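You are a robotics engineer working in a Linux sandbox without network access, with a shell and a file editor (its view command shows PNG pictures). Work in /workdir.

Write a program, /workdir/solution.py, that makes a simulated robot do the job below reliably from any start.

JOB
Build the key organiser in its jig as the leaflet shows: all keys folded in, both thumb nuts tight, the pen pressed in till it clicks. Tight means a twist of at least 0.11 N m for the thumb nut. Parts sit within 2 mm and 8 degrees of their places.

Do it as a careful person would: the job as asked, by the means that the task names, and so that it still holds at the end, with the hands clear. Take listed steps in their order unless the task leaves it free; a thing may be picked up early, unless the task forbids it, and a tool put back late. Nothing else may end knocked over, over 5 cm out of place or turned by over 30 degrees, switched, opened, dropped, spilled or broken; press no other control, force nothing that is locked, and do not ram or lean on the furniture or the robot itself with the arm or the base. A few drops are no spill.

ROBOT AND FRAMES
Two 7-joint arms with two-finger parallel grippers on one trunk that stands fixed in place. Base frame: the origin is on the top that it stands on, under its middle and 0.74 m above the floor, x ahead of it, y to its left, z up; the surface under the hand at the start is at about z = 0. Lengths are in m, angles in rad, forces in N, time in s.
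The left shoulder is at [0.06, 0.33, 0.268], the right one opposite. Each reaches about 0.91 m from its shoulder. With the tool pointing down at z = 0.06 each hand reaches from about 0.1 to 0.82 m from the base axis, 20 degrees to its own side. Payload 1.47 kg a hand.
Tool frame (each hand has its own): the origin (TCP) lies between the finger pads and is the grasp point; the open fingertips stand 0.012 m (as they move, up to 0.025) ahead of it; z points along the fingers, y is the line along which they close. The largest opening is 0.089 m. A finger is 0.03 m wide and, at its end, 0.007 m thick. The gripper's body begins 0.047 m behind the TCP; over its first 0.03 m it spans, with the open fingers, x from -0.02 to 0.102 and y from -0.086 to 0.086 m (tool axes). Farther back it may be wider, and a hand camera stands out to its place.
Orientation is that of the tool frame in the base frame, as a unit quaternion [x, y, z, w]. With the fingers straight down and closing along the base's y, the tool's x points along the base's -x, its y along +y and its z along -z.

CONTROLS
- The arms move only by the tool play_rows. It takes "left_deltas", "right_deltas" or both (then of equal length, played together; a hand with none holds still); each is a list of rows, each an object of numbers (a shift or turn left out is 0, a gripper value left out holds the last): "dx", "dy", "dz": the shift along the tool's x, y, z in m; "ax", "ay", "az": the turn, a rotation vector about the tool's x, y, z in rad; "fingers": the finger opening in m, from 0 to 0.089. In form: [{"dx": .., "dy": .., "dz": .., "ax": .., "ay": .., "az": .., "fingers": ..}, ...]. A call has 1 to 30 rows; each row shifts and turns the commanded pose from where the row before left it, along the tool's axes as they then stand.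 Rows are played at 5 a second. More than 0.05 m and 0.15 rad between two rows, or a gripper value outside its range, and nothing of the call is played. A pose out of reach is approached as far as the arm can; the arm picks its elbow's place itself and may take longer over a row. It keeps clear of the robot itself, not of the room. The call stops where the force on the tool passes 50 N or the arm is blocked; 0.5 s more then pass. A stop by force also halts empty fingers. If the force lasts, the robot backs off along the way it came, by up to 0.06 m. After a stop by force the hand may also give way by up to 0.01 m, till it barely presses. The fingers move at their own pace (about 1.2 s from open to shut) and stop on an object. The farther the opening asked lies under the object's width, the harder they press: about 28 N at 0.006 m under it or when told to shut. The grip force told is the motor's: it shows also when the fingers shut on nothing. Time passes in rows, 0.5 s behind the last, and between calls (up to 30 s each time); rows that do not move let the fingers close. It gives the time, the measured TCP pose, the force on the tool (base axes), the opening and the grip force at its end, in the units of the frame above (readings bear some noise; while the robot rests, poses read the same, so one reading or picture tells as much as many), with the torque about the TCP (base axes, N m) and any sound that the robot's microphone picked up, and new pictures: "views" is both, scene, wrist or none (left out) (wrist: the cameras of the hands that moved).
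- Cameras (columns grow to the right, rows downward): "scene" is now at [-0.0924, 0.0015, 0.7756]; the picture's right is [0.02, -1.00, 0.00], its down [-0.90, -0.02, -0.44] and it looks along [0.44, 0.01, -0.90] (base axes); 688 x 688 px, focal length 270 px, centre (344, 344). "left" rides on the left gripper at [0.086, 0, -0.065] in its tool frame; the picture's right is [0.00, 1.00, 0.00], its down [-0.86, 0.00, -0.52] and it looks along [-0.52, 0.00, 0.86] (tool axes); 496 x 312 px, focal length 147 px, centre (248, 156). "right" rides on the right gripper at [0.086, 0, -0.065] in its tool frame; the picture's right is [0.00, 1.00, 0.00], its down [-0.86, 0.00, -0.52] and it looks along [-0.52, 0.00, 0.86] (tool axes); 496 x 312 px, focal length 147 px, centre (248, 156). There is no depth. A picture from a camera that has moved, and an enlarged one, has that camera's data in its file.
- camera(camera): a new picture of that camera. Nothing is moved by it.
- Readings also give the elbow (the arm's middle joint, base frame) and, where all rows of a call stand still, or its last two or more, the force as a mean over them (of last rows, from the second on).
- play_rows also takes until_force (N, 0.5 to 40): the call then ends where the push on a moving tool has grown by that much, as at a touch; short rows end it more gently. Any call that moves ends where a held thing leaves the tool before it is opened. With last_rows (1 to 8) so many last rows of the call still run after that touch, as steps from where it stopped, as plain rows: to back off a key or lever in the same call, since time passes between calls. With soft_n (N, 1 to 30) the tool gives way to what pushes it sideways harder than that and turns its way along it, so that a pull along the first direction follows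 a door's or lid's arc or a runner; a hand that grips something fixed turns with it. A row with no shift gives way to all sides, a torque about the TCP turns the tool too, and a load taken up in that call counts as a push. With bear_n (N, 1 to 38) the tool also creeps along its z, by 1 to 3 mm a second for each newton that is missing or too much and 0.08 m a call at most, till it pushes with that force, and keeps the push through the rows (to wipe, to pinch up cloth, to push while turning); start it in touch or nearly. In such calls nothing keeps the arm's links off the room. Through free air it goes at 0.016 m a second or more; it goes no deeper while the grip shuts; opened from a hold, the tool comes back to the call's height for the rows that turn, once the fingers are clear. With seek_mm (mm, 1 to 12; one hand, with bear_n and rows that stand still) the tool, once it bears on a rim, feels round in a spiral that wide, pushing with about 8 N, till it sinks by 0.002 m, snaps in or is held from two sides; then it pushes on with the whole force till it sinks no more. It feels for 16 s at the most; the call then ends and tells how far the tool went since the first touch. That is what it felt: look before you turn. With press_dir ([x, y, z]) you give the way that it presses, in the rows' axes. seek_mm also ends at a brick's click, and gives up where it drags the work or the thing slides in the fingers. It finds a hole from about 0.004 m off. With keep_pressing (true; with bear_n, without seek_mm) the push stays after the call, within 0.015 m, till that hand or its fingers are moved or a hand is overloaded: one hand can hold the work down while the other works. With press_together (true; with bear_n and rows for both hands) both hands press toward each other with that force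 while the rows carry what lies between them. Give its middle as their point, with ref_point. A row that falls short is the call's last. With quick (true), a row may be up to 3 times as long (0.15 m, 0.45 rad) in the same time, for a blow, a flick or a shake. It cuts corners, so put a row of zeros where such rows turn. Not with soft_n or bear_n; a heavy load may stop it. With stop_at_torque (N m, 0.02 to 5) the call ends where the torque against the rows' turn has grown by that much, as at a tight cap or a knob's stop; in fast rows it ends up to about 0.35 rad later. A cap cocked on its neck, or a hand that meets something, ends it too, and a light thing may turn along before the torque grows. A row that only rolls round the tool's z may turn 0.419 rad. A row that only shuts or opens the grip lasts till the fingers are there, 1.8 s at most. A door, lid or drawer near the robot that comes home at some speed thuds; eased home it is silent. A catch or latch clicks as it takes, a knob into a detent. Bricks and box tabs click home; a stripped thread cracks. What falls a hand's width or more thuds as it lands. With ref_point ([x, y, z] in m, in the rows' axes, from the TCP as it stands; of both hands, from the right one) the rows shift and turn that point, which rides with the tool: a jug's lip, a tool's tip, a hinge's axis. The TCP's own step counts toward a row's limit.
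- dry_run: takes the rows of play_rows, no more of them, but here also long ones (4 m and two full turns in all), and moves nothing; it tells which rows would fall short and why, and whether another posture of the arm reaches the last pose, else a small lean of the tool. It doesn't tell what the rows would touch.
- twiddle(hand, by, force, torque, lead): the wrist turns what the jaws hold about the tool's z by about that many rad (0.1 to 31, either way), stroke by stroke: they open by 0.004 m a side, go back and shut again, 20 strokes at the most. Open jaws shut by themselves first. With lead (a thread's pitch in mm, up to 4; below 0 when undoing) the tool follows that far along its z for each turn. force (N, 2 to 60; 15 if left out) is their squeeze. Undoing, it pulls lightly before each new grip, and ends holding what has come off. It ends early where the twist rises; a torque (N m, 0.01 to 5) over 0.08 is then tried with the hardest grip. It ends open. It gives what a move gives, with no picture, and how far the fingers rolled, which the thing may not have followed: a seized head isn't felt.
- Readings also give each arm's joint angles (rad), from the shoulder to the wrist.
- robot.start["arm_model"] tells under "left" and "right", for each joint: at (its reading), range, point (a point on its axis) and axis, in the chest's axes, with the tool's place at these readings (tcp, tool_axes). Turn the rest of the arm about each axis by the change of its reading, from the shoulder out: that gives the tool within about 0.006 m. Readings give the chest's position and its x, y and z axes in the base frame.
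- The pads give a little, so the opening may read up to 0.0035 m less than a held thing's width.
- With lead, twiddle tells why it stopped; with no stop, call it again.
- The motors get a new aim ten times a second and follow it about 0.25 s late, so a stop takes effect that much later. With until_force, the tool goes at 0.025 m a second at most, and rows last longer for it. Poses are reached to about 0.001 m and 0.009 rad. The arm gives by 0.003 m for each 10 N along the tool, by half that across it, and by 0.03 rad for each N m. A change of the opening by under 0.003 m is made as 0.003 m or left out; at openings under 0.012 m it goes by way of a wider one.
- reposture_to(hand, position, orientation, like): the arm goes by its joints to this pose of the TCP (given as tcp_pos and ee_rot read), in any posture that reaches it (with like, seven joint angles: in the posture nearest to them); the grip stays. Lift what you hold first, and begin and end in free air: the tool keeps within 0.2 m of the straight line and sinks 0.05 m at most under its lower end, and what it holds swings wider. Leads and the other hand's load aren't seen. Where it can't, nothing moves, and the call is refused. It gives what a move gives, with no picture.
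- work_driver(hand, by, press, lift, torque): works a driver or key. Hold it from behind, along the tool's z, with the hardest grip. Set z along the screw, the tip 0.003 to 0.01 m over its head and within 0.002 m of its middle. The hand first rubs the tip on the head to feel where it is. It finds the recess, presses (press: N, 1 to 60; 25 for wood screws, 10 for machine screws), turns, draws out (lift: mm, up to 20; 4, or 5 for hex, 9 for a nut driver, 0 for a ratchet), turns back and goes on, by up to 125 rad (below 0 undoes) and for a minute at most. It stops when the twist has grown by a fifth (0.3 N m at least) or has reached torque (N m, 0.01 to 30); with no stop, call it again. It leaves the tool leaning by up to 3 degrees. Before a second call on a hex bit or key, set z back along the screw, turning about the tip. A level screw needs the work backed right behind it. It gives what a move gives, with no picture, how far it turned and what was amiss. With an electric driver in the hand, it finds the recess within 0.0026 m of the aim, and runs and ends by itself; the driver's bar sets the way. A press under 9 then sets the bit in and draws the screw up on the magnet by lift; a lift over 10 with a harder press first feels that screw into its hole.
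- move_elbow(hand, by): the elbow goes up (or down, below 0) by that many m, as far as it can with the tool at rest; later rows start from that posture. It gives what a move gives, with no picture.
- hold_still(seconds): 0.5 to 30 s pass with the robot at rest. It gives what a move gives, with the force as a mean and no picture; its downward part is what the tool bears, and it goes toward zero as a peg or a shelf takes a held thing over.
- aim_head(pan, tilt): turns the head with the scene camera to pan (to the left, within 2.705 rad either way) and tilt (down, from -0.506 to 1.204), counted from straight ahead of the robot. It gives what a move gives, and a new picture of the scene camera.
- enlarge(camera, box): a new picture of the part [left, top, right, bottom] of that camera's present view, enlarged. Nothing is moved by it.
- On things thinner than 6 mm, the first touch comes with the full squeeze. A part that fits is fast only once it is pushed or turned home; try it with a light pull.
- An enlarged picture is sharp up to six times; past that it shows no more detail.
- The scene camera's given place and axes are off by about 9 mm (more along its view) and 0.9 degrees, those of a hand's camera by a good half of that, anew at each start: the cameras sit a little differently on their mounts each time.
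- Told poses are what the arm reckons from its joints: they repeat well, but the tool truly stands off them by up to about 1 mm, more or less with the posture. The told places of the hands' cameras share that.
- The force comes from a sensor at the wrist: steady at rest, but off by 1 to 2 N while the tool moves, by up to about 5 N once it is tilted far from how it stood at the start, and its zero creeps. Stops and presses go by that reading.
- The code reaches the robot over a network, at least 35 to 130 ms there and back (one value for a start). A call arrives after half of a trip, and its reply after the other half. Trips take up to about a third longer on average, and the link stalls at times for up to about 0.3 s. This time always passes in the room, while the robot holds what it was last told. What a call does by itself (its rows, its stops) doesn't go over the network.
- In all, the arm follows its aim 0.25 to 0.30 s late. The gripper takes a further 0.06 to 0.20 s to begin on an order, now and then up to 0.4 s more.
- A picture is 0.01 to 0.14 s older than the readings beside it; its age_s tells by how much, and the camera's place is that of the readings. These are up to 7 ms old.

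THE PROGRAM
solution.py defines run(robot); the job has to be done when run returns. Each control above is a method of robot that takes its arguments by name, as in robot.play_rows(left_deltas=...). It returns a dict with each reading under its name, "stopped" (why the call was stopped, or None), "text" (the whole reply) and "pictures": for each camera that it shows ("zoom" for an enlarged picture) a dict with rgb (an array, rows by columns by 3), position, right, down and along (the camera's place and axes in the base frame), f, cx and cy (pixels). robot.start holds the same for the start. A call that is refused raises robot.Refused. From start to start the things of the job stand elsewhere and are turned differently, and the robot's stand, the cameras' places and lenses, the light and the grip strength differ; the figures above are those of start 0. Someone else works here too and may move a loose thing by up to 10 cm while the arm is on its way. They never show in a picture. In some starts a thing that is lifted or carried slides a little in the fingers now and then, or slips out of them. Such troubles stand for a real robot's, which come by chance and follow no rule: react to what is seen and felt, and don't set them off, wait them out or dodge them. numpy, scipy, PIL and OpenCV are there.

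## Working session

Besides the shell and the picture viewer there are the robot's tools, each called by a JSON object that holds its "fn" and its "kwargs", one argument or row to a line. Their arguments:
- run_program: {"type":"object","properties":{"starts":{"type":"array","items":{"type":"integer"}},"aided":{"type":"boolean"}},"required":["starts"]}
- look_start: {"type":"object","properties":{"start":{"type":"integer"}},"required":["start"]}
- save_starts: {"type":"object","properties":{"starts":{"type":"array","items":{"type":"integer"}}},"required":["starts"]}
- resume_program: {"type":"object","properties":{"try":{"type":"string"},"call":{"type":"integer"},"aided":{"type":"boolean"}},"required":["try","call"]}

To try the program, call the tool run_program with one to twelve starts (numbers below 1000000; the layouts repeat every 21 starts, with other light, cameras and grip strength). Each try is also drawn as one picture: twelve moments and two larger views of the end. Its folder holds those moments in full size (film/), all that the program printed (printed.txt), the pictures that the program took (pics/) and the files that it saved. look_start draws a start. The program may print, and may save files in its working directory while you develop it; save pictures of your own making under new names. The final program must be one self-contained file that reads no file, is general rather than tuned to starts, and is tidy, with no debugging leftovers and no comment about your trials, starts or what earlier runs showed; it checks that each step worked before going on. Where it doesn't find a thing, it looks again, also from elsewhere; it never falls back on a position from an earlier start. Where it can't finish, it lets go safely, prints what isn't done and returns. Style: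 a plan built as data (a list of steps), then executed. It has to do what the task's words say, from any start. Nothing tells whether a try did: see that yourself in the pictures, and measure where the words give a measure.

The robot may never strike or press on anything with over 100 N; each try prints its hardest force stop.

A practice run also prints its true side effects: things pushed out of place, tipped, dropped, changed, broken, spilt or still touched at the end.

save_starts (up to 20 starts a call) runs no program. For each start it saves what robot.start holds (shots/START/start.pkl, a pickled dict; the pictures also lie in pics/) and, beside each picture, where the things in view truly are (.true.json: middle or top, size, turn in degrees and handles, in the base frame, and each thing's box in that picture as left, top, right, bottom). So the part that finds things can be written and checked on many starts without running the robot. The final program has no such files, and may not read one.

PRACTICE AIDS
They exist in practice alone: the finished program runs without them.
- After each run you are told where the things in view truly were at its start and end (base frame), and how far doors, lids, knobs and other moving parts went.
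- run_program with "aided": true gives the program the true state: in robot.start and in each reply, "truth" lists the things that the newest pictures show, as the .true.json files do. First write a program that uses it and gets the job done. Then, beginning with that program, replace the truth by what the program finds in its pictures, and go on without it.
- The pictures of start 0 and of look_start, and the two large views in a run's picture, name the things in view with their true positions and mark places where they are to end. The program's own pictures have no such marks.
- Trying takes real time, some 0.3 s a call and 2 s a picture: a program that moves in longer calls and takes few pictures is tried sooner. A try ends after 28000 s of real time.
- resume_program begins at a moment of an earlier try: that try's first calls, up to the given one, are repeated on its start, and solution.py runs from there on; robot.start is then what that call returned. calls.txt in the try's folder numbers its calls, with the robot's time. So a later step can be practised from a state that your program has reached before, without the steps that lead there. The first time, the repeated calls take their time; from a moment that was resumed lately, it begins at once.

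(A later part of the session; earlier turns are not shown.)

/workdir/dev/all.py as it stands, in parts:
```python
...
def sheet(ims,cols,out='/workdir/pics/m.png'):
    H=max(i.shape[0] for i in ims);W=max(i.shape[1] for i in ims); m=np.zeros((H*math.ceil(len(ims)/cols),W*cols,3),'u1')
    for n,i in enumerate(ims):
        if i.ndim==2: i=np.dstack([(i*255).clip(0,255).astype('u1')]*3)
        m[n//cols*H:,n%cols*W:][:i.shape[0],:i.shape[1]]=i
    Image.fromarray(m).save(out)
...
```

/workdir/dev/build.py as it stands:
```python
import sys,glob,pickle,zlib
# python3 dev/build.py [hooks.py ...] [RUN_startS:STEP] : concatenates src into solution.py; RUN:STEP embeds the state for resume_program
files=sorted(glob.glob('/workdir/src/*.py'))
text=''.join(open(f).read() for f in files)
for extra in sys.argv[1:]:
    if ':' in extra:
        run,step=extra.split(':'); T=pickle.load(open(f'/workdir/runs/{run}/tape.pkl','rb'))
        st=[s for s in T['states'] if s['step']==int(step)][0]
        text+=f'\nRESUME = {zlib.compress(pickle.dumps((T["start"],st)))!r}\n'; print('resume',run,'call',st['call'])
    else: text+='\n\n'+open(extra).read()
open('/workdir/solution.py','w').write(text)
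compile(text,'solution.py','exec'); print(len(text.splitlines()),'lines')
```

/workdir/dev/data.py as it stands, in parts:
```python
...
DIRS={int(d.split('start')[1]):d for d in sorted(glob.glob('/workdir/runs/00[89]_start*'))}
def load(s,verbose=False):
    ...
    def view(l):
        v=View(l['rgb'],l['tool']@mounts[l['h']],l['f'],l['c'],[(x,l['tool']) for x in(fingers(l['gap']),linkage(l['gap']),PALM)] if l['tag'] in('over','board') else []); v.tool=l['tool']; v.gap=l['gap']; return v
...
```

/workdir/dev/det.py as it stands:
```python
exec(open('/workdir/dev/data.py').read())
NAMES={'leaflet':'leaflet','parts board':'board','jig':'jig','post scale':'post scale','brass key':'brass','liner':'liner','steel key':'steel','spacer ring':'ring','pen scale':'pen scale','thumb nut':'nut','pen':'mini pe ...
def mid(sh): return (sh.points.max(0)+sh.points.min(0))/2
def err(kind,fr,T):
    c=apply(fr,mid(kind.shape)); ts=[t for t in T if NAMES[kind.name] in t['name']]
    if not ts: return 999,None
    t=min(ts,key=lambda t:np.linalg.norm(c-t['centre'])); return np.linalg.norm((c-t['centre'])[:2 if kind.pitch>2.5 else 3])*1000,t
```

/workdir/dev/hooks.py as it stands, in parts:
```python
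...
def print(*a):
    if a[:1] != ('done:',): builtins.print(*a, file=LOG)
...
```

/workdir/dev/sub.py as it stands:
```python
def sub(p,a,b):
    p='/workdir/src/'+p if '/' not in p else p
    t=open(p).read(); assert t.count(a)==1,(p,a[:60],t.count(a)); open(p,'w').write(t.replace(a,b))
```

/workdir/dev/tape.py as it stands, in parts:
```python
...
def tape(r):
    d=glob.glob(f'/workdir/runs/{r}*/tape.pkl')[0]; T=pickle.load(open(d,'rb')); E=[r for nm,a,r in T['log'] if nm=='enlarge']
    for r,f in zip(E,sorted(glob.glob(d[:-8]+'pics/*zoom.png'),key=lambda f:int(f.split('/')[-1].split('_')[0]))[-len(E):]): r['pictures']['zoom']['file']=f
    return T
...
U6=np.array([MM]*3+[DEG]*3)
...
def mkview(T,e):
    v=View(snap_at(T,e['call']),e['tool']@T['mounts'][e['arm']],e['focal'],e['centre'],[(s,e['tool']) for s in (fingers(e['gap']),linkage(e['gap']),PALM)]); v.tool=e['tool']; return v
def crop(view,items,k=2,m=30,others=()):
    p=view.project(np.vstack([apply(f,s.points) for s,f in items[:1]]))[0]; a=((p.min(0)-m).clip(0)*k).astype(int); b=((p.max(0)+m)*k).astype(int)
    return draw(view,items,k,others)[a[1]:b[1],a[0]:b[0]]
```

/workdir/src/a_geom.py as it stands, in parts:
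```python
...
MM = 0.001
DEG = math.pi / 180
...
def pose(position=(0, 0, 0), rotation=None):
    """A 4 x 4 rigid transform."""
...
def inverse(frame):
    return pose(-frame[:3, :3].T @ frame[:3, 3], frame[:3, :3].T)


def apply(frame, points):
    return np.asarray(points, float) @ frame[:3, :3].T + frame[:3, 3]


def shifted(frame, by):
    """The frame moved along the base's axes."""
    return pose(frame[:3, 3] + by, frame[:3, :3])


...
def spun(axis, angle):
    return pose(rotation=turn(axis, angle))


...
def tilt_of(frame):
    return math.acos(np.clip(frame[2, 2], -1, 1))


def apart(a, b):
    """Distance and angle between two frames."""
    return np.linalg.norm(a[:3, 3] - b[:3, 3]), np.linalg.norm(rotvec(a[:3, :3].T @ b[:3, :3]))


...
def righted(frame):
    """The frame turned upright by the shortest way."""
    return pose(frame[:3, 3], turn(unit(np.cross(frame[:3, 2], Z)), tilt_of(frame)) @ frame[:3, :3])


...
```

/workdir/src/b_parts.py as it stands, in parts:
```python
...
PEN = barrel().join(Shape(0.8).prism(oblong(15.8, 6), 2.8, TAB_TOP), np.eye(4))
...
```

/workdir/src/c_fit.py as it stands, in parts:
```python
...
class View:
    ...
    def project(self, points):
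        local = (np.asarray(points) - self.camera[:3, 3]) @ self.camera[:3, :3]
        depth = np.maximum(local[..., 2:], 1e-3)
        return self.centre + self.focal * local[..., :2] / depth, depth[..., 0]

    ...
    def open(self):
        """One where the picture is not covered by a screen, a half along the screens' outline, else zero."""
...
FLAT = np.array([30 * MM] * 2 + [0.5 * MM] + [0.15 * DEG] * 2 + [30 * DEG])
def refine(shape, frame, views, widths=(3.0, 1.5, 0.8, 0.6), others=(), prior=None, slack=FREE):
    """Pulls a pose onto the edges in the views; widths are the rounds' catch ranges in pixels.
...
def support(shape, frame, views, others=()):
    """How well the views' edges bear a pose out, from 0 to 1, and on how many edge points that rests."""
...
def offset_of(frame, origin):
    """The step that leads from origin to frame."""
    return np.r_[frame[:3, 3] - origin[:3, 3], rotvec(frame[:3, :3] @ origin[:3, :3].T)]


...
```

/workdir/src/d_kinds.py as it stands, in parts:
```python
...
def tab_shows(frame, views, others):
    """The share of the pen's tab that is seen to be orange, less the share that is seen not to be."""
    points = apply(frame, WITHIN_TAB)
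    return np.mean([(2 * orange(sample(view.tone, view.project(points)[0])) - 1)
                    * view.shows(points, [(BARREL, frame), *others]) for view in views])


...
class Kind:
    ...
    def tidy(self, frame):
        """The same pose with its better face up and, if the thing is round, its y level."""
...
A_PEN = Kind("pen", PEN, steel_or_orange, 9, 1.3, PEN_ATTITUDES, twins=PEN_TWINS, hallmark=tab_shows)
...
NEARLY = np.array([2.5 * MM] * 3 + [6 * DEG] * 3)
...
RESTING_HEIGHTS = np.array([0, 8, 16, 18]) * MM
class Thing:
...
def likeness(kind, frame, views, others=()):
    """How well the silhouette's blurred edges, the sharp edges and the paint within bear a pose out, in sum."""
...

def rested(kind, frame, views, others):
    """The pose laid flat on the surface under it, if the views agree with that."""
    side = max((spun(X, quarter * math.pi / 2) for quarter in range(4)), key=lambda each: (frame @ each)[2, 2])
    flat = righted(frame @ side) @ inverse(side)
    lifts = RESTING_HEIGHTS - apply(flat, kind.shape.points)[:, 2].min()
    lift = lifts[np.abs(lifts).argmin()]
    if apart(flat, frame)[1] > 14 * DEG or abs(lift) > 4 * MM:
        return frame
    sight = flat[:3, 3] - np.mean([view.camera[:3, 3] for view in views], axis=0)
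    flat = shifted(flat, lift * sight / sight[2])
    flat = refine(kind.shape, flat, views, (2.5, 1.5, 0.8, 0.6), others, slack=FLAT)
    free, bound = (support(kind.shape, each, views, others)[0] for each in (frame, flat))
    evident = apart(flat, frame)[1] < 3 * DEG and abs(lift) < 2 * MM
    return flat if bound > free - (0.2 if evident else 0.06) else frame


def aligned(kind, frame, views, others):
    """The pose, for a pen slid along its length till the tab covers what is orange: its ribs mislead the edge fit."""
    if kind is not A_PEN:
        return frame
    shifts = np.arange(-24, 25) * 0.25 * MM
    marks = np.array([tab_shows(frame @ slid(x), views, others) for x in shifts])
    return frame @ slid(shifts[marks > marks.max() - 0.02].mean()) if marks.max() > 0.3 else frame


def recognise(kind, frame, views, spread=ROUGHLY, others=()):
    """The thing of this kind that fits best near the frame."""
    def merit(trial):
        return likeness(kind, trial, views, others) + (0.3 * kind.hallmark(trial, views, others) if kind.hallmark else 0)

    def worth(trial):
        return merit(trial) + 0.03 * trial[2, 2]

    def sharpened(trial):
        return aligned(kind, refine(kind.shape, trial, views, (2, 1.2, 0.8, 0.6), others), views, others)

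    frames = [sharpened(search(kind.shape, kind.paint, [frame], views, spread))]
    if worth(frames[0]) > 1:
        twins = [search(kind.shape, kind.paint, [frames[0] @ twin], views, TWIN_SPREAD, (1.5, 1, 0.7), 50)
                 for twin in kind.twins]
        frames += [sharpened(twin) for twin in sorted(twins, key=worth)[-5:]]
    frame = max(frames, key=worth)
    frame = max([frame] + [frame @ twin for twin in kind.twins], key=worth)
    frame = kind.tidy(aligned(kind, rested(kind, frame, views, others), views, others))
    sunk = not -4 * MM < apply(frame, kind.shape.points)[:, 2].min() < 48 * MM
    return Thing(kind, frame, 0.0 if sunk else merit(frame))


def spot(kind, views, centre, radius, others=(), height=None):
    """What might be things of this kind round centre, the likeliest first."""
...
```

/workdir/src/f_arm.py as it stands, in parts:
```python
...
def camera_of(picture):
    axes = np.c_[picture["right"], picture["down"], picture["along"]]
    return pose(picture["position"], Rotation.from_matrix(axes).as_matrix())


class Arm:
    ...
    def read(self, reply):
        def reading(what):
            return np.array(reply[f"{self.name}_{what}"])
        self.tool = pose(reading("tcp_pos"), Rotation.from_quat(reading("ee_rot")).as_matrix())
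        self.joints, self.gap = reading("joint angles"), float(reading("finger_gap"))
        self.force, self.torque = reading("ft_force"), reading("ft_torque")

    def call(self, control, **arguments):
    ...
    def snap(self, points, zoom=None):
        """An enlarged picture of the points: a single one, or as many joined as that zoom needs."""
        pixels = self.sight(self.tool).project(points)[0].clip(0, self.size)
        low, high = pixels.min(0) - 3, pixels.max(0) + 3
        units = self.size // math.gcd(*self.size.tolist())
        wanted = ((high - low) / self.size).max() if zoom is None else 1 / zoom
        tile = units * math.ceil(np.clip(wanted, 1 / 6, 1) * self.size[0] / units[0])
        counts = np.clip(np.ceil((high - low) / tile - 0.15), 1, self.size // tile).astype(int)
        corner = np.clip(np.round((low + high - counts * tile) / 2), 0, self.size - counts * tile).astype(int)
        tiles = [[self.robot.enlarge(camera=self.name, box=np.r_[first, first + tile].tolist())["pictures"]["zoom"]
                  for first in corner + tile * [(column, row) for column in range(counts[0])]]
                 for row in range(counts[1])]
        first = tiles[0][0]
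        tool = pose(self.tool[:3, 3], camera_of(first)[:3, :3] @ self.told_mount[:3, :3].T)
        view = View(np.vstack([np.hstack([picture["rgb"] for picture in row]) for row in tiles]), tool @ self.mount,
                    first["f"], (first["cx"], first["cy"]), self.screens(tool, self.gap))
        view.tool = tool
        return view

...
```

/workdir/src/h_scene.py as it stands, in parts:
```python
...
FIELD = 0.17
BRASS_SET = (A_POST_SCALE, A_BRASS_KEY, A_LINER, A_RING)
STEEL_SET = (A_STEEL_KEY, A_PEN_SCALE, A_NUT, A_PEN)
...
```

```bash
cd /workdir; cut -c1-330 runs/024_start18/log.txt
```

```text
STEP 11
 #2 over right pass cost 4.0 w62 lean0 floor [ 0.89 -0.37  0.04  2.85  0.02  0.67  1.02]
 #7 confirm right pen 2.30 [237, -95, 5] t63 84 err [-0.47  1.14  1.85] t90 y83.0
 #10 over left pass cost 4.6 w62 lean37 floor [ 0.95  0.52 -0.04  1.75  0.47  1.38 -2.54]
the pen is not where it was seen
 #21 stock ['pen 2.14 [237, -95, 5] t76']
 #23 over left pass cost 5.2 w62 lean44 floor [ 0.83  0.64  0.07  1.6   0.45  1.53 -2.49]
 #27 confirm left pen 2.44 [237, -95, 3] t90 83 err [-0.03  0.83  0.12] t90 y83.0
 #30 closed gap 62.4 bite 2.0 grip-plan [-0.88  0.02  1.35]
 #42 closed gap 5.9 bite 3.5 grip-plan [0.   0.04 0.24]
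 #45 handed over
 #52 held [ 0.1  -0.06 -0.    0.07 -1.98 -0.58] 0.51 gap 5.9 err [-0.71 -2.16 -1.97] t0 y-113.0
 #52 jig True [ 0.88  0.71 -0.18 -0.21 -0.24  0.11] z0.1 sup 0.77 posts [-0.91 -0.54] 0.55
 #54 lowered to 1.3 of 4.5 F [-0.1  0.1  0.4] off [ 0.1  -0.13] t=730.3 err [-1.38 -1.92 -1.85] t2 y-113.0
  #55 play_rows stopped: stopped in row 2 (right hand): it sank and bears again, or is held from two sides; the commanded pose is now t
  #55 play_rows says ['the right tool went since the first touch: [-0.0007, -0.0019, -0.0033]', 'heard: snap']
 #55 bore 24 {'seek_mm': 3} [389.9 128.   63.1] [-0.8 -0.5  1.2] err [-0.86 -0.49  3.43] t0 y-113.0
rss 289 calls 59 cpu 18 time 739.8
```

```bash
cd /workdir; export OMP_NUM_THREADS=1; python3 dev/build.py >/dev/null; cat dev/all.py; python3 - <<'E'
exec(open('/workdir/dev/tape.py').read()); T=tape('024_start18')
V=[e for e in T['views'] if e['why']=='confirm']
ims=[]
for a,b in ((0,1),(2,3)):
    vs=[mkview(T,V[a]),mkview(T,V[b])]
    th=V[a]['thing']; print(th['merit'],th['frame'][:3,3]*1000,tilt_of(th['frame'])/DEG)
    seen=recognise(A_PEN,th['frame'],vs,1.5*NEARLY)
    print('seen',seen.merit,seen.centre*1000,tilt_of(seen.frame)/DEG, likeness(A_PEN,seen.frame,vs), tab_shows(seen.frame,vs,()), support(PEN,seen.frame,vs))
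    good=[e for e in T['views'] if e['why']=='hand_over'][0]
    tr=[e for e in T['log'][26][2]['truth'] if e['name']=='mini pen'][0]
    ref=V[-1]['thing']['frame']
    ref=recognise(A_PEN,ref,[mkview(T,V[-2]),mkview(T,V[-1])],1.5*NEARLY).frame
    f=refine(PEN,ref,vs,(2,1.2,.8,.6)); print('ref',apply(f,PEN.middle)*1000,tilt_of(f)/DEG,likeness(A_PEN,f,vs), tab_shows(f,vs,()), support(PEN,f,vs))
    for v in vs: ims+= [crop(v,[(PEN,seen.frame)],2),crop(v,[(PEN,f)],2)]
sheet(ims,4)
E
```

```text
import glob,pickle,json,time,sys
for _f in sorted(glob.glob('/workdir/src/*.py')): exec(compile(open(_f).read(),_f,'exec'))
from PIL import Image
np.set_printoptions(precision=3,suppress=True,linewidth=200)
def draw(view,items,k=1,others=()):
    im=cv2.resize(view.rgb,None,fx=k,fy=k,interpolation=cv2.INTER_CUBIC if k>=1 else cv2.INTER_AREA)
    for sh,fr in items:
        t=trace(sh,fr,view,others)
        for p,r in zip(t.pixels,t.rim): cv2.circle(im,tuple(((p+0.5)*k*16-8).astype(int)),10,(0,255,0) if r else (255,255,0),-1,cv2.LINE_AA,4)
    return im
def sheet(ims,cols,out='/workdir/pics/m.png'):
    H=max(i.shape[0] for i in ims);W=max(i.shape[1] for i in ims); m=np.zeros((H*math.ceil(len(ims)/cols),W*cols,3),'u1')
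    for n,i in enumerate(ims):
        if i.ndim==2: i=np.dstack([(i*255).clip(0,255).astype('u1')]*3)
        m[n//cols*H:,n%cols*W:][:i.shape[0],:i.shape[1]]=i
    Image.fromarray(m).save(out)
def start_of(s): return pickle.load(open(f'/workdir/shots/{s}/start.pkl','rb'))
1.8540012639368915 [240.332 -95.486   3.03 ] 89.99952444799163
seen 2.30411363531161 [236.527 -94.859   2.249] 63.23884800976449 2.050756373892314 0.8445242 (np.float64(0.5200073997128631), 343)
ref [236.766 -94.86    1.82 ] 90.24538190678867 2.105618660119339 0.76412994 (np.float64(0.5816784652954353), 356)
2.30411363531161 [239.635 -95.181   3.273] 63.23884800976449
seen 0.0 [236.503 -95.513  -1.804] 85.23422582516399 2.0730854772032767 0.93916655 (np.float64(0.535943776606576), 337)
ref [236.511 -95.686  -1.962] 85.14039085466352 2.1115316473397336 0.93651134 (np.float64(0.5494357309866048), 344)
```

View /workdir/pics/m.png

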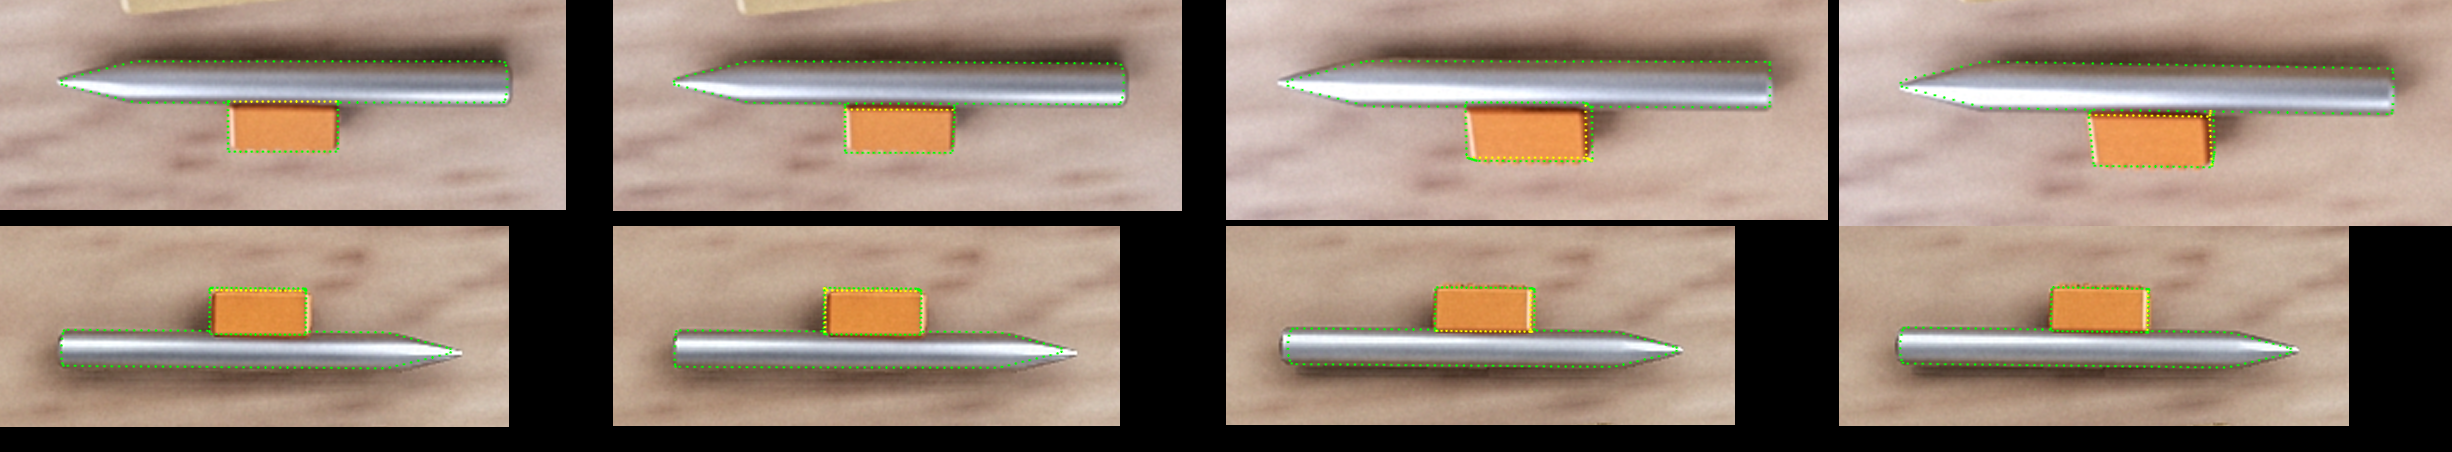

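```bash
cd /workdir; export OMP_NUM_THREADS=1; python3 - <<'E'
exec(open('/workdir/dev/tape.py').read()); T=tape('024_start18')
np.set_printoptions(precision=2)
for n in range(1,30):
    nm,a,r=T['log'][n-1]
    if nm=='dry_run': continue
    if nm=='enlarge':
        p=r['pictures']['zoom']; print(n,nm,a['camera'],[k for k in r],{k:v for k,v in p.items() if k in('position','age_s')})
    else:
        h=a.get('hand') or ('left' if 'left_deltas' in a else 'right')
        tool=pose(r[h+'_tcp_pos'],Rotation.from_quat(r[h+'_ee_rot']).as_matrix())
        told=inverse(pose(T['start'][h+'_tcp_pos'],Rotation.from_quat(T['start'][h+'_ee_rot']).as_matrix()))@camera_of(T['start']['pictures'][h])
        print(n,nm,h,r['time_s'],np.array(r[h+'_tcp_pos'])*1000,'cam',(tool@told)[:3,3]*1000, np.array(a['position'])*1000 if 'position' in a else '')
for h in T['mounts']:
    told=inverse(pose(T['start'][h+'_tcp_pos'],Rotation.from_quat(T['start'][h+'_ee_rot']).as_matrix()))@camera_of(T['start']['pictures'][h])
    print(h,offset_of(T['mounts'][h],told)/U6)
E
```

```text
1 reposture_to right 655.7 [235.7 -96.7  92.6] cam [ 321.34 -106.94  157.61] [236.23 -96.15  92.01]
3 play_rows right 657.2 [236.2 -96.3  92.6] cam [ 321.9  -105.9   157.62] 
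4 enlarge right ['stopped', 'text', '4.00 times; it has an f, cx and cy of its own', 'truth', 'pictures'] {'position': array([ 0.32, -0.11,  0.16]), 'age_s': 0.044}
5 play_rows right 658.3 [ 208.4 -120.4   91.5] cam [ 293.97 -129.99  156.69] 
6 enlarge right ['stopped', 'text', '4.00 times; it has an f, cx and cy of its own', 'truth', 'pictures'] {'position': array([ 0.29, -0.13,  0.16]), 'age_s': 0.028}
7 play_rows right 659.4 [236.3 -95.5  91.9] cam [ 322.12 -105.15  156.76] 
8 reposture_to right 664.0 [ 359.4 -330.6  300.3] cam [ 394.96 -409.17  365.31] [ 359.87 -329.92  300.  ]
9 reposture_to left 666.3 [ 262.5 -100.3  100.4] cam [232.15 -98.4  204.18] [262.91 -99.43 100.55]
11 play_rows left 668.0 [263.  -99.7 100.3] cam [232.74 -97.56 204.1 ] 
12 enlarge left ['stopped', 'text', '4.00 times; it has an f, cx and cy of its own', 'truth', 'pictures'] {'position': array([ 0.23, -0.1 ,  0.2 ]), 'age_s': 0.032}
13 play_rows left 669.1 [286.4 -74.8 100.1] cam [256.34 -72.49 203.95] 
14 enlarge left ['stopped', 'text', '4.00 times; it has an f, cx and cy of its own', 'truth', 'pictures'] {'position': array([ 0.26, -0.07,  0.2 ]), 'age_s': 0.026}
15 play_rows left 670.2 [ 263.2 -100.1  100. ] cam [232.94 -97.96 203.8 ] 
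16 reposture_to left 674.0 [227.  -94.7 235.8] cam [140.5  -94.49 300.7 ] [226.53 -94.86 235.  ]
17 enlarge left ['stopped', 'text', '2.67 times; it has an f, cx and cy of its own', 'truth', 'pictures'] {'position': array([ 0.14, -0.09,  0.3 ]), 'age_s': 0.042}
18 enlarge left ['stopped', 'text', '2.67 times; it has an f, cx and cy of its own', 'truth', 'pictures'] {'position': array([ 0.14, -0.09,  0.3 ]), 'age_s': 0.056}
19 reposture_to left 678.5 [246.5 -94.8 234.9] cam [333.13 -94.97 299.63] [246.53 -94.86 235.  ]
20 enlarge left ['stopped', 'text', '2.67 times; it has an f, cx and cy of its own', 'truth', 'pictures'] {'position': array([ 0.33, -0.09,  0.3 ]), 'age_s': 0.037}
21 enlarge left ['stopped', 'text', '2.67 times; it has an f, cx and cy of its own', 'truth', 'pictures'] {'position': array([ 0.33, -0.09,  0.3 ]), 'age_s': 0.028}
22 reposture_to left 690.1 [ 269.6 -102.3  101.4] cam [ 252.26 -105.92  208.08] [ 269.41 -102.03  101.71]
24 enlarge left ['stopped', 'text', '4.00 times; it has an f, cx and cy of its own', 'truth', 'pictures'] {'position': array([ 0.25, -0.11,  0.21]), 'age_s': 0.03}
25 play_rows left 691.3 [290.2 -75.7 101.4] cam [272.86 -79.43 208.08] 
26 enlarge left ['stopped', 'text', '4.00 times; it has an f, cx and cy of its own', 'truth', 'pictures'] {'position': array([ 0.27, -0.08,  0.21]), 'age_s': 0.047}
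27 play_rows left 692.4 [ 269.4 -102.1  101.9] cam [ 252.05 -105.9   208.57] 
28 play_rows left 696.5 [248.8 -97.6  33.2] cam [224.83 -94.57 138.61] 
29 play_rows left 698.4 [239.9 -97.3  23.1] cam [215.93 -94.27 128.51] 
left [-5.17  2.54  6.53  0.31 -0.37 -0.23]
right [-5.36  3.59  2.99  0.13 -0.08 -0.4 ]
```

```bash
cd /workdir; export OMP_NUM_THREADS=1; python3 - <<'E'
exec(open('/workdir/dev/tape.py').read())
np.set_printoptions(precision=2)
for run in ('024_start18','019_start18'):
  T=tape(run); last={}; D=[]
  told={h:inverse(pose(T['start'][h+'_tcp_pos'],Rotation.from_quat(T['start'][h+'_ee_rot']).as_matrix()))@camera_of(T['start']['pictures'][h]) for h in ('left','right')}
  for n,(nm,a,r) in enumerate(T['log'],1):
    if nm=='dry_run' or isinstance(r,str): continue
    if nm=='enlarge':
        p=r['pictures']['zoom']; h=a['camera']; cam=camera_of(p); t=cam@inverse(told[h])
        d=offset_of(t,last[h][0])/U6; D.append(d)
        if run[:3]=='024': print(n,h,last[h][1],np.array(p['position'])*1000,d)
    else:
        for h in ('left','right'): last[h]=pose(r[h+'_tcp_pos'],Rotation.from_quat(r[h+'_ee_rot']).as_matrix()),nm
  print(np.std(D,0),np.abs(D).max(0))
E
```

```text
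4 right play_rows [ 322.4 -106.   157.5] [ 0.28 -0.2   0.15 -0.08  0.19  0.01]
6 right play_rows [ 294.3 -130.2  156.3] [ 0.06 -0.31 -0.05 -0.02  0.23  0.05]
12 left play_rows [232.7 -97.6 204. ] [-0.1  -0.05 -0.12  0.    0.04 -0.03]
14 left play_rows [256.  -72.6 203.7] [-0.22 -0.01 -0.22  0.06 -0.07 -0.03]
17 left reposture_to [140.2 -94.6 300.4] [-0.31 -0.2  -0.31  0.02  0.01 -0.07]
18 left reposture_to [140.1 -94.6 300.2] [-0.43 -0.19 -0.54  0.05  0.03 -0.09]
20 left reposture_to [332.4 -94.8 299.6] [-0.81  0.19  0.08  0.05  0.07  0.02]
21 left reposture_to [332.4 -94.8 299.6] [-0.81  0.22  0.08  0.04  0.07  0.  ]
24 left reposture_to [ 252.  -105.7  207.8] [-0.39  0.32 -0.3   0.06  0.07 -0.01]
26 left play_rows [272.5 -79.5 208.1] [-0.43 -0.11  0.01 -0.02  0.04 -0.04]
37 right play_rows [ 327.2 -164.6  151.4] [ 0.29  0.03 -0.17  0.06  0.04  0.01]
39 right play_rows [ 331.5 -116.9  153.5] [ 0.21  0.24  0.34  0.06 -0.01 -0.09]
50 right reposture_to [392.8 201.  164.8] [-0.53  0.16  0.03  0.26  0.1   0.11]
51 right reposture_to [393.1 200.7 165.1] [-0.2   0.01  0.13  0.38  0.05  0.09]
52 right reposture_to [393.1 200.5 165. ] [-0.24 -0.2   0.06  0.37  0.07  0.08]
[0.34 0.19 0.22 0.13 0.07 0.06] [0.81 0.32 0.54 0.38 0.23 0.11]
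[0.49 0.49 0.27 0.11 0.08 0.13] [1.14 1.73 0.76 0.44 0.46 0.56]
```

```bash
cd /workdir; export OMP_NUM_THREADS=1; python3 - <<'E'
import glob,json
for s in range(20):
    seen={}
    for f in glob.glob(f'shots/{s}/pics/*.true.json'):
        d=json.load(open(f)); d=d if isinstance(d,list) else d.get('things',d)
        for e in d: seen[(e['name'],tuple(e.get('centre',e.get('middle',[]))))]=e
    pen=[e for e in seen.values() if e['name']=='mini pen']; boards=[e for e in seen.values() if 'board' in e['name']]
    if pen:
        e=pen[0]; import numpy as np
        b=min(boards,key=lambda b:np.linalg.norm(np.subtract(b['centre'],e['centre'])))
        a=np.radians(b['yaw']); d=np.subtract(e['centre'],b['centre'])[:2]@np.array([[np.cos(a),-np.sin(a)],[np.sin(a),np.cos(a)]])
        print(s,e['centre'],e.get('tilt'),e.get('foot_top_z'),'in board',(d*1000).round(),b['size'],round(e['yaw']-b['yaw']))
E
sed -n 1,60p dev/t_pen.py
```

```text
0 [0.33, -0.209, 0.015] 0 [0.008, 0.021] in board [-1. 20.] [0.17, 0.21, 0.016] 0
1 [0.254, -0.555, 0.003] 90 [0.0, 0.006] in board [610.  22.] [0.17, 0.21, 0.019] 101
2 [0.295, -0.277, 0.011] 90 [0.008, 0.014] in board [ 51. -17.] [0.17, 0.21, 0.016] -21
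3 [0.33, -0.409, 0.015] 0 [0.008, 0.021] in board [539.  20.] [0.17, 0.21, 0.019] 0
4 [0.425, -0.22, 0.003] 90 [0.0, 0.006] in board [ 10. 115.] [0.17, 0.21, 0.016] 175
5 [0.28, -0.359, 0.015] 0 [0.008, 0.021] in board [-1. 20.] [0.17, 0.21, 0.016] 0
6 [0.229, -0.372, 0.011] 90 [0.008, 0.014] in board [42.  1.] [0.17, 0.21, 0.016] 1
7 [0.271, -0.464, 0.007] 0 [0.0, 0.013] in board [ 97. -12.] [0.17, 0.21, 0.016] 266
8 [0.342, -0.258, 0.015] 0 [0.008, 0.021] in board [-2. 20.] [0.17, 0.21, 0.016] 0
9 [0.394, -0.299, 0.006] 49 [-0.001, 0.012] in board [94. 88.] [0.17, 0.21, 0.016] 263
10 [0.305, -0.324, 0.011] 90 [0.008, 0.014] in board [ 52. -57.] [0.17, 0.21, 0.016] 215
11 [0.281, -0.168, 0.008] 124 [-0.005, 0.02] in board [-94.  25.] [0.17, 0.21, 0.016] 184
12 [0.323, -0.126, 0.011] 90 [0.008, 0.014] in board [-84.  19.] [0.17, 0.21, 0.016] 33
13 [0.276, -0.283, 0.011] 90 [0.008, 0.014] in board [ 60. -21.] [0.17, 0.21, 0.016] 139
14 [0.418, -0.359, 0.007] 177 [-0.001, 0.015] in board [101. 104.] [0.17, 0.21, 0.016] 52
15 [0.33, -0.209, 0.015] 0 [0.008, 0.021] in board [-1. 20.] [0.17, 0.21, 0.016] 0
16 [0.307, -0.224, 0.011] 90 [0.008, 0.014] in board [ 78. -43.] [0.17, 0.21, 0.016] 194
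17 [0.373, -0.482, 0.015] 0 [0.008, 0.021] in board [-2. 21.] [0.17, 0.21, 0.016] 0
18 [0.237, -0.096, 0.003] 90 [0.0, 0.006] in board [ -64. -123.] [0.17, 0.21, 0.016] 173
19 [0.42, -0.17, 0.009] 61 [-0.001, 0.019] in board [-90.  60.] [0.17, 0.21, 0.016] 102
exec(open('/workdir/dev/det.py').read())
K={k.name:k for k in BRASS_SET+STEEL_SET}[sys.argv[1]]
for s in (list(map(int,sys.argv[2:])) or sorted(DIRS)):
    O,B,T=load(s); t=[t for t in T if NAMES[K.name] in t['name']][0]
    pair=min((B[:2],B[2:]),key=lambda p:np.linalg.norm((p[0].tool[:2,3]+p[1].tool[:2,3])/2-t['centre'][:2]))
    c=(pair[0].tool[:3,3]+pair[1].tool[:3,3])/2; t0=time.time()
    R=spot(K,pair,c,FIELD)
    print(s,'true',t['tilt'],t['yaw'],t['centre'][2],[(round(r.merit,2),((r.centre-t['centre'])*1000).round(1).tolist(),round(tilt_of(r.frame)/DEG),round(yaw_of(r.frame)/DEG),*([round(K.hallmark(r.frame,pair,()),2)] if K.hallmark else [])) for r in R[:2]],round(time.time()-t0,1))
```

```bash
cd /workdir; export OMP_NUM_THREADS=1; cat > dev/t_all.py <<'E'
exec(open('/workdir/dev/det.py').read())
# summary of survey spotting: prints only the poor cases
names=sys.argv[1].split(','); 
for name in names:
    K={k.name:k for k in BRASS_SET+STEEL_SET}[name]; E=[]
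    for s in sorted(DIRS):
        O,B,T=load(s)
        ts=[t for t in T if NAMES[K.name] in t['name']]; done={}
        for t in ts:
            k=min((0,2),key=lambda k:np.linalg.norm((B[k].tool[:2,3]+B[k+1].tool[:2,3])/2-t['centre'][:2])); pair=B[k:k+2]
            c=(pair[0].tool[:3,3]+pair[1].tool[:3,3])/2
            if k not in done: done[k]=spot(K,pair,c,FIELD)
            R=done[k][:len(ts)+1]; r=min(R,key=lambda r:np.linalg.norm(r.centre-t['centre']))
            e=(r.centre-t['centre'])*1000; tl=tilt_of(r.frame)/DEG; tt=min(t['tilt'],180-t['tilt']) if K.reversible else t['tilt']
            false=[round(x.merit,2) for x in done[k] if all(np.linalg.norm(x.centre-u['centre'])>.012 for u in ts) and x.merit>r.merit-.15]
            E.append(np.r_[np.abs(e),abs(tl-tt),r.merit])
            if np.abs(e).max()>3.5 or abs(tl-tt)>10 or r.merit<1.6 or false: print(' ',name,s,'true',t['tilt'],t['centre'][2],'got',round(r.merit,2),e.round(1),round(tl),false)
    print(name,len(E),'median',np.median(E,0).round(2))
E
(python3 dev/t_all.py "pen,thumb nut,spacer ring,pen scale" > /tmp/a1.txt 2>&1 &) ; python3 dev/t_all.py "brass key,steel key,liner,post scale" > /tmp/a2.txt 2>&1; sleep 20; cat /tmp/a1.txt /tmp/a2.txt
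```

```text
  brass key 2 true 34 0.014 got 2.15 [-34.    0.7   4.8] 0 []
  brass key 9 true 8 0.018 got 1.43 [-2.3 -1.5  2.7] 66 [np.float64(1.49), np.float64(1.31)]
  brass key 11 true 14 0.021 got 1.38 [-1.4 -0.1 -0.1] 20 [np.float64(1.27), np.float64(1.24)]
  brass key 12 true 0 0.017 got 1.55 [ 0.6 -0.1  0.5] 0 [np.float64(1.44), np.float64(1.44), np.float64(1.41)]
  brass key 14 true 0 0.017 got 1.58 [-0.   0.2  0.8] 0 []
  brass key 19 true 0 0.017 got 1.38 [4.7 0.3 2.6] 71 []
brass key 24 median [0.28 0.53 1.67 0.03 2.12]
steel key 24 median [0.39 0.63 1.54 0.02 2.43]
liner 12 median [0.35 0.22 0.41 0.04 2.5 ]
post scale 12 median [0.25 0.41 0.33 0.34 2.26]
```

```bash
cd /workdir; export OMP_NUM_THREADS=1; sleep 45; cat /tmp/a1.txt; sed -n 1,50p dev/det.py; pgrep -fa t_all
```

```text
  pen 6 true 90 0.011 got 1.65 [ 1.2 -2.2  6.3] 75 []
  pen 11 true 124 0.008 got 0.0 [ 1.   4.5 -3.8] 132 [0.0, 0.0, 0.0, 0.0, 0.0]
  pen 13 true 90 0.011 got 2.15 [0.6 0.6 0.7] 68 []
pen 12 median [0.77 1.15 0.97 2.25 2.2 ]
  thumb nut 11 true 0 0.014 got 1.94 [-1.   1.4 -3.5] 1 []
  thumb nut 12 true 0 0.014 got 2.33 [-1.1 -1.  -3.8] 4 []
  thumb nut 12 true 21 0.008 got 0.52 [-30.9   8.6   0.6] 104 [np.float64(0.52), np.float64(0.51)]
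thumb nut 24 median [0.42 0.35 0.77 0.05 2.15]
  spacer ring 6 true 0 0.018 got 2.22 [-0.4 -0.2  0.2] 19 []
  spacer ring 12 true 0 0.018 got 1.53 [-1.3 -1.2 -4.1] 53 []
spacer ring 23 median [0.38 0.27 1.23 0.   2.42]
pen scale 12 median [0.37 0.4  0.61 0.07 2.6 ]
exec(open('/workdir/dev/data.py').read())
NAMES={'leaflet':'leaflet','parts board':'board','jig':'jig','post scale':'post scale','brass key':'brass','liner':'liner','steel key':'steel','spacer ring':'ring','pen scale':'pen scale','thumb nut':'nut','pen':'mini pen'}
def mid(sh): return (sh.points.max(0)+sh.points.min(0))/2
def err(kind,fr,T):
    c=apply(fr,mid(kind.shape)); ts=[t for t in T if NAMES[kind.name] in t['name']]
    if not ts: return 999,None
    t=min(ts,key=lambda t:np.linalg.norm(c-t['centre'])); return np.linalg.norm((c-t['centre'])[:2 if kind.pitch>2.5 else 3])*1000,t
```

```bash
cd /workdir; export OMP_NUM_THREADS=1; python3 - <<'E'
exec(open('/workdir/dev/sub.py').read())
s=open('src/d_kinds.py').read()
a=s.index('def rested('); b=s.index('def aligned(')
s=s[:a]+'''def raised(frame, lift, views):
    """The pose moved by lift along the line of sight, on which the views are least sure of it."""
    sight = frame[:3, 3] - np.mean([view.camera[:3, 3] for view in views], axis=0)
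    return shifted(frame, lift * sight / sight[2])


def rested(kind, frame, views, others, worth):
    """The pose laid flat on the surface under it, if the views agree with that."""
    lowest = apply(frame, kind.shape.points)[:, 2].min()
    if -9 * MM < lowest < 0:
        frame = raised(frame, -lowest, views)
    side = max((spun(X, quarter * math.pi / 2) for quarter in range(4)), key=lambda each: (frame @ each)[2, 2])
    flat = righted(frame @ side) @ inverse(side)
    lifts = RESTING_HEIGHTS - apply(flat, kind.shape.points)[:, 2].min()
    lift = lifts[np.abs(lifts).argmin()]
    if abs(lift) > 5 * MM:
        return frame
    evident = apart(flat, frame)[1] < 3 * DEG and abs(lift) < 2 * MM
    flat = refine(kind.shape, raised(flat, lift, views), views, (4, 2.5, 1.5, 0.8, 0.6), others, slack=FLAT)
    flat = aligned(kind, flat, views, others)
    return flat if worth(flat) > worth(frame) - (0.3 if evident else 0.1) else frame


'''+s[b:]
open('src/d_kinds.py','w').write(s)
sub('d_kinds.py','kind.tidy(aligned(kind, rested(kind, frame, views, others), views, others))','kind.tidy(rested(kind, frame, views, others, worth))')
sub('f_arm.py','''        pixels = self.sight(self.tool).project(points)[0].clip(0, self.size)
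''','''        self.call("hold_still", seconds=0.5)
        pixels = self.sight(self.tool).project(points)[0].clip(0, self.size)
''')
E
(python3 dev/t_all.py "pen,thumb nut,pen scale" > /tmp/b1.txt 2>&1 &) ; python3 dev/t_all.py "brass key,steel key,liner,post scale,spacer ring" > /tmp/b2.txt 2>&1; sleep 25; cat /tmp/b1.txt /tmp/b2.txt
```

```text
  pen 6 true 90 0.011 got 1.65 [2.  0.8 7.7] 75 []
  pen 11 true 124 0.008 got 1.17 [ 2.7 -0.2  2.8] 90 []
pen 12 median [0.76 0.86 0.78 0.05 2.19]
  thumb nut 11 true 0 0.014 got 1.94 [-1.   1.4 -3.5] 1 []
  thumb nut 11 true 21 0.008 got 1.55 [ 1.1 -0.3 -2.3] 0 []
  thumb nut 12 true 0 0.014 got 2.33 [-1.1 -1.  -3.8] 4 []
  thumb nut 12 true 21 0.008 got 1.83 [-0.2 -1.8 -3. ] 0 []
thumb nut 24 median [0.42 0.36 0.79 0.03 2.15]
pen scale 12 median [0.44 0.4  0.61 0.06 2.6 ]
  brass key 2 true 34 0.014 got 2.15 [-34.    0.7   4.8] 0 []
  brass key 9 true 8 0.018 got 1.43 [-2.3 -1.5  2.7] 66 [np.float64(1.49)]
  brass key 11 true 14 0.021 got 1.38 [-1.4 -0.1 -0.1] 20 [np.float64(1.27), np.float64(1.24)]
  brass key 12 true 0 0.017 got 1.44 [ 2.8 -0.   0.5] 0 [np.float64(1.32)]
  brass key 14 true 0 0.017 got 1.51 [ 2.3 -0.2  1.5] 0 []
  brass key 14 true 0 0.017 got 1.58 [-0.   0.2  0.8] 0 []
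  brass key 19 true 0 0.017 got 1.38 [4.7 0.3 2.6] 71 []
brass key 24 median [0.34 0.53 1.67 0.03 2.12]
steel key 24 median [0.39 0.63 1.54 0.02 2.43]
liner 12 median [0.35 0.23 0.42 0.04 2.5 ]
post scale 12 median [0.2  0.47 0.23 0.34 2.26]
  spacer ring 12 true 0 0.018 got 1.53 [-1.3 -1.2 -4.1] 53 []
spacer ring 23 median [0.38 0.27 1.23 0.   2.42]
```

```bash
cd /workdir; export OMP_NUM_THREADS=1; python3 - <<'E'
exec(open('/workdir/dev/sub.py').read())
sub('d_kinds.py','''    flat = refine(kind.shape, raised(flat, lift, views), views, (4, 2.5, 1.5, 0.8, 0.6), others, slack=FLAT)
''','''    flat = refine(kind.shape, raised(flat, lift, views), views, (4, 2.5, 1.5, 0.8, 0.6)[evident:], others, slack=FLAT)
''')
sub('d_kinds.py','''    evident = apart(flat, frame)[1] < 3 * DEG and abs(lift) < 2 * MM
''','''    evident = bool(apart(flat, frame)[1] < 3 * DEG and abs(lift) < 2 * MM)
''')
E
python3 dev/build.py dev/hooks.py
```

```text
2312 lines
```

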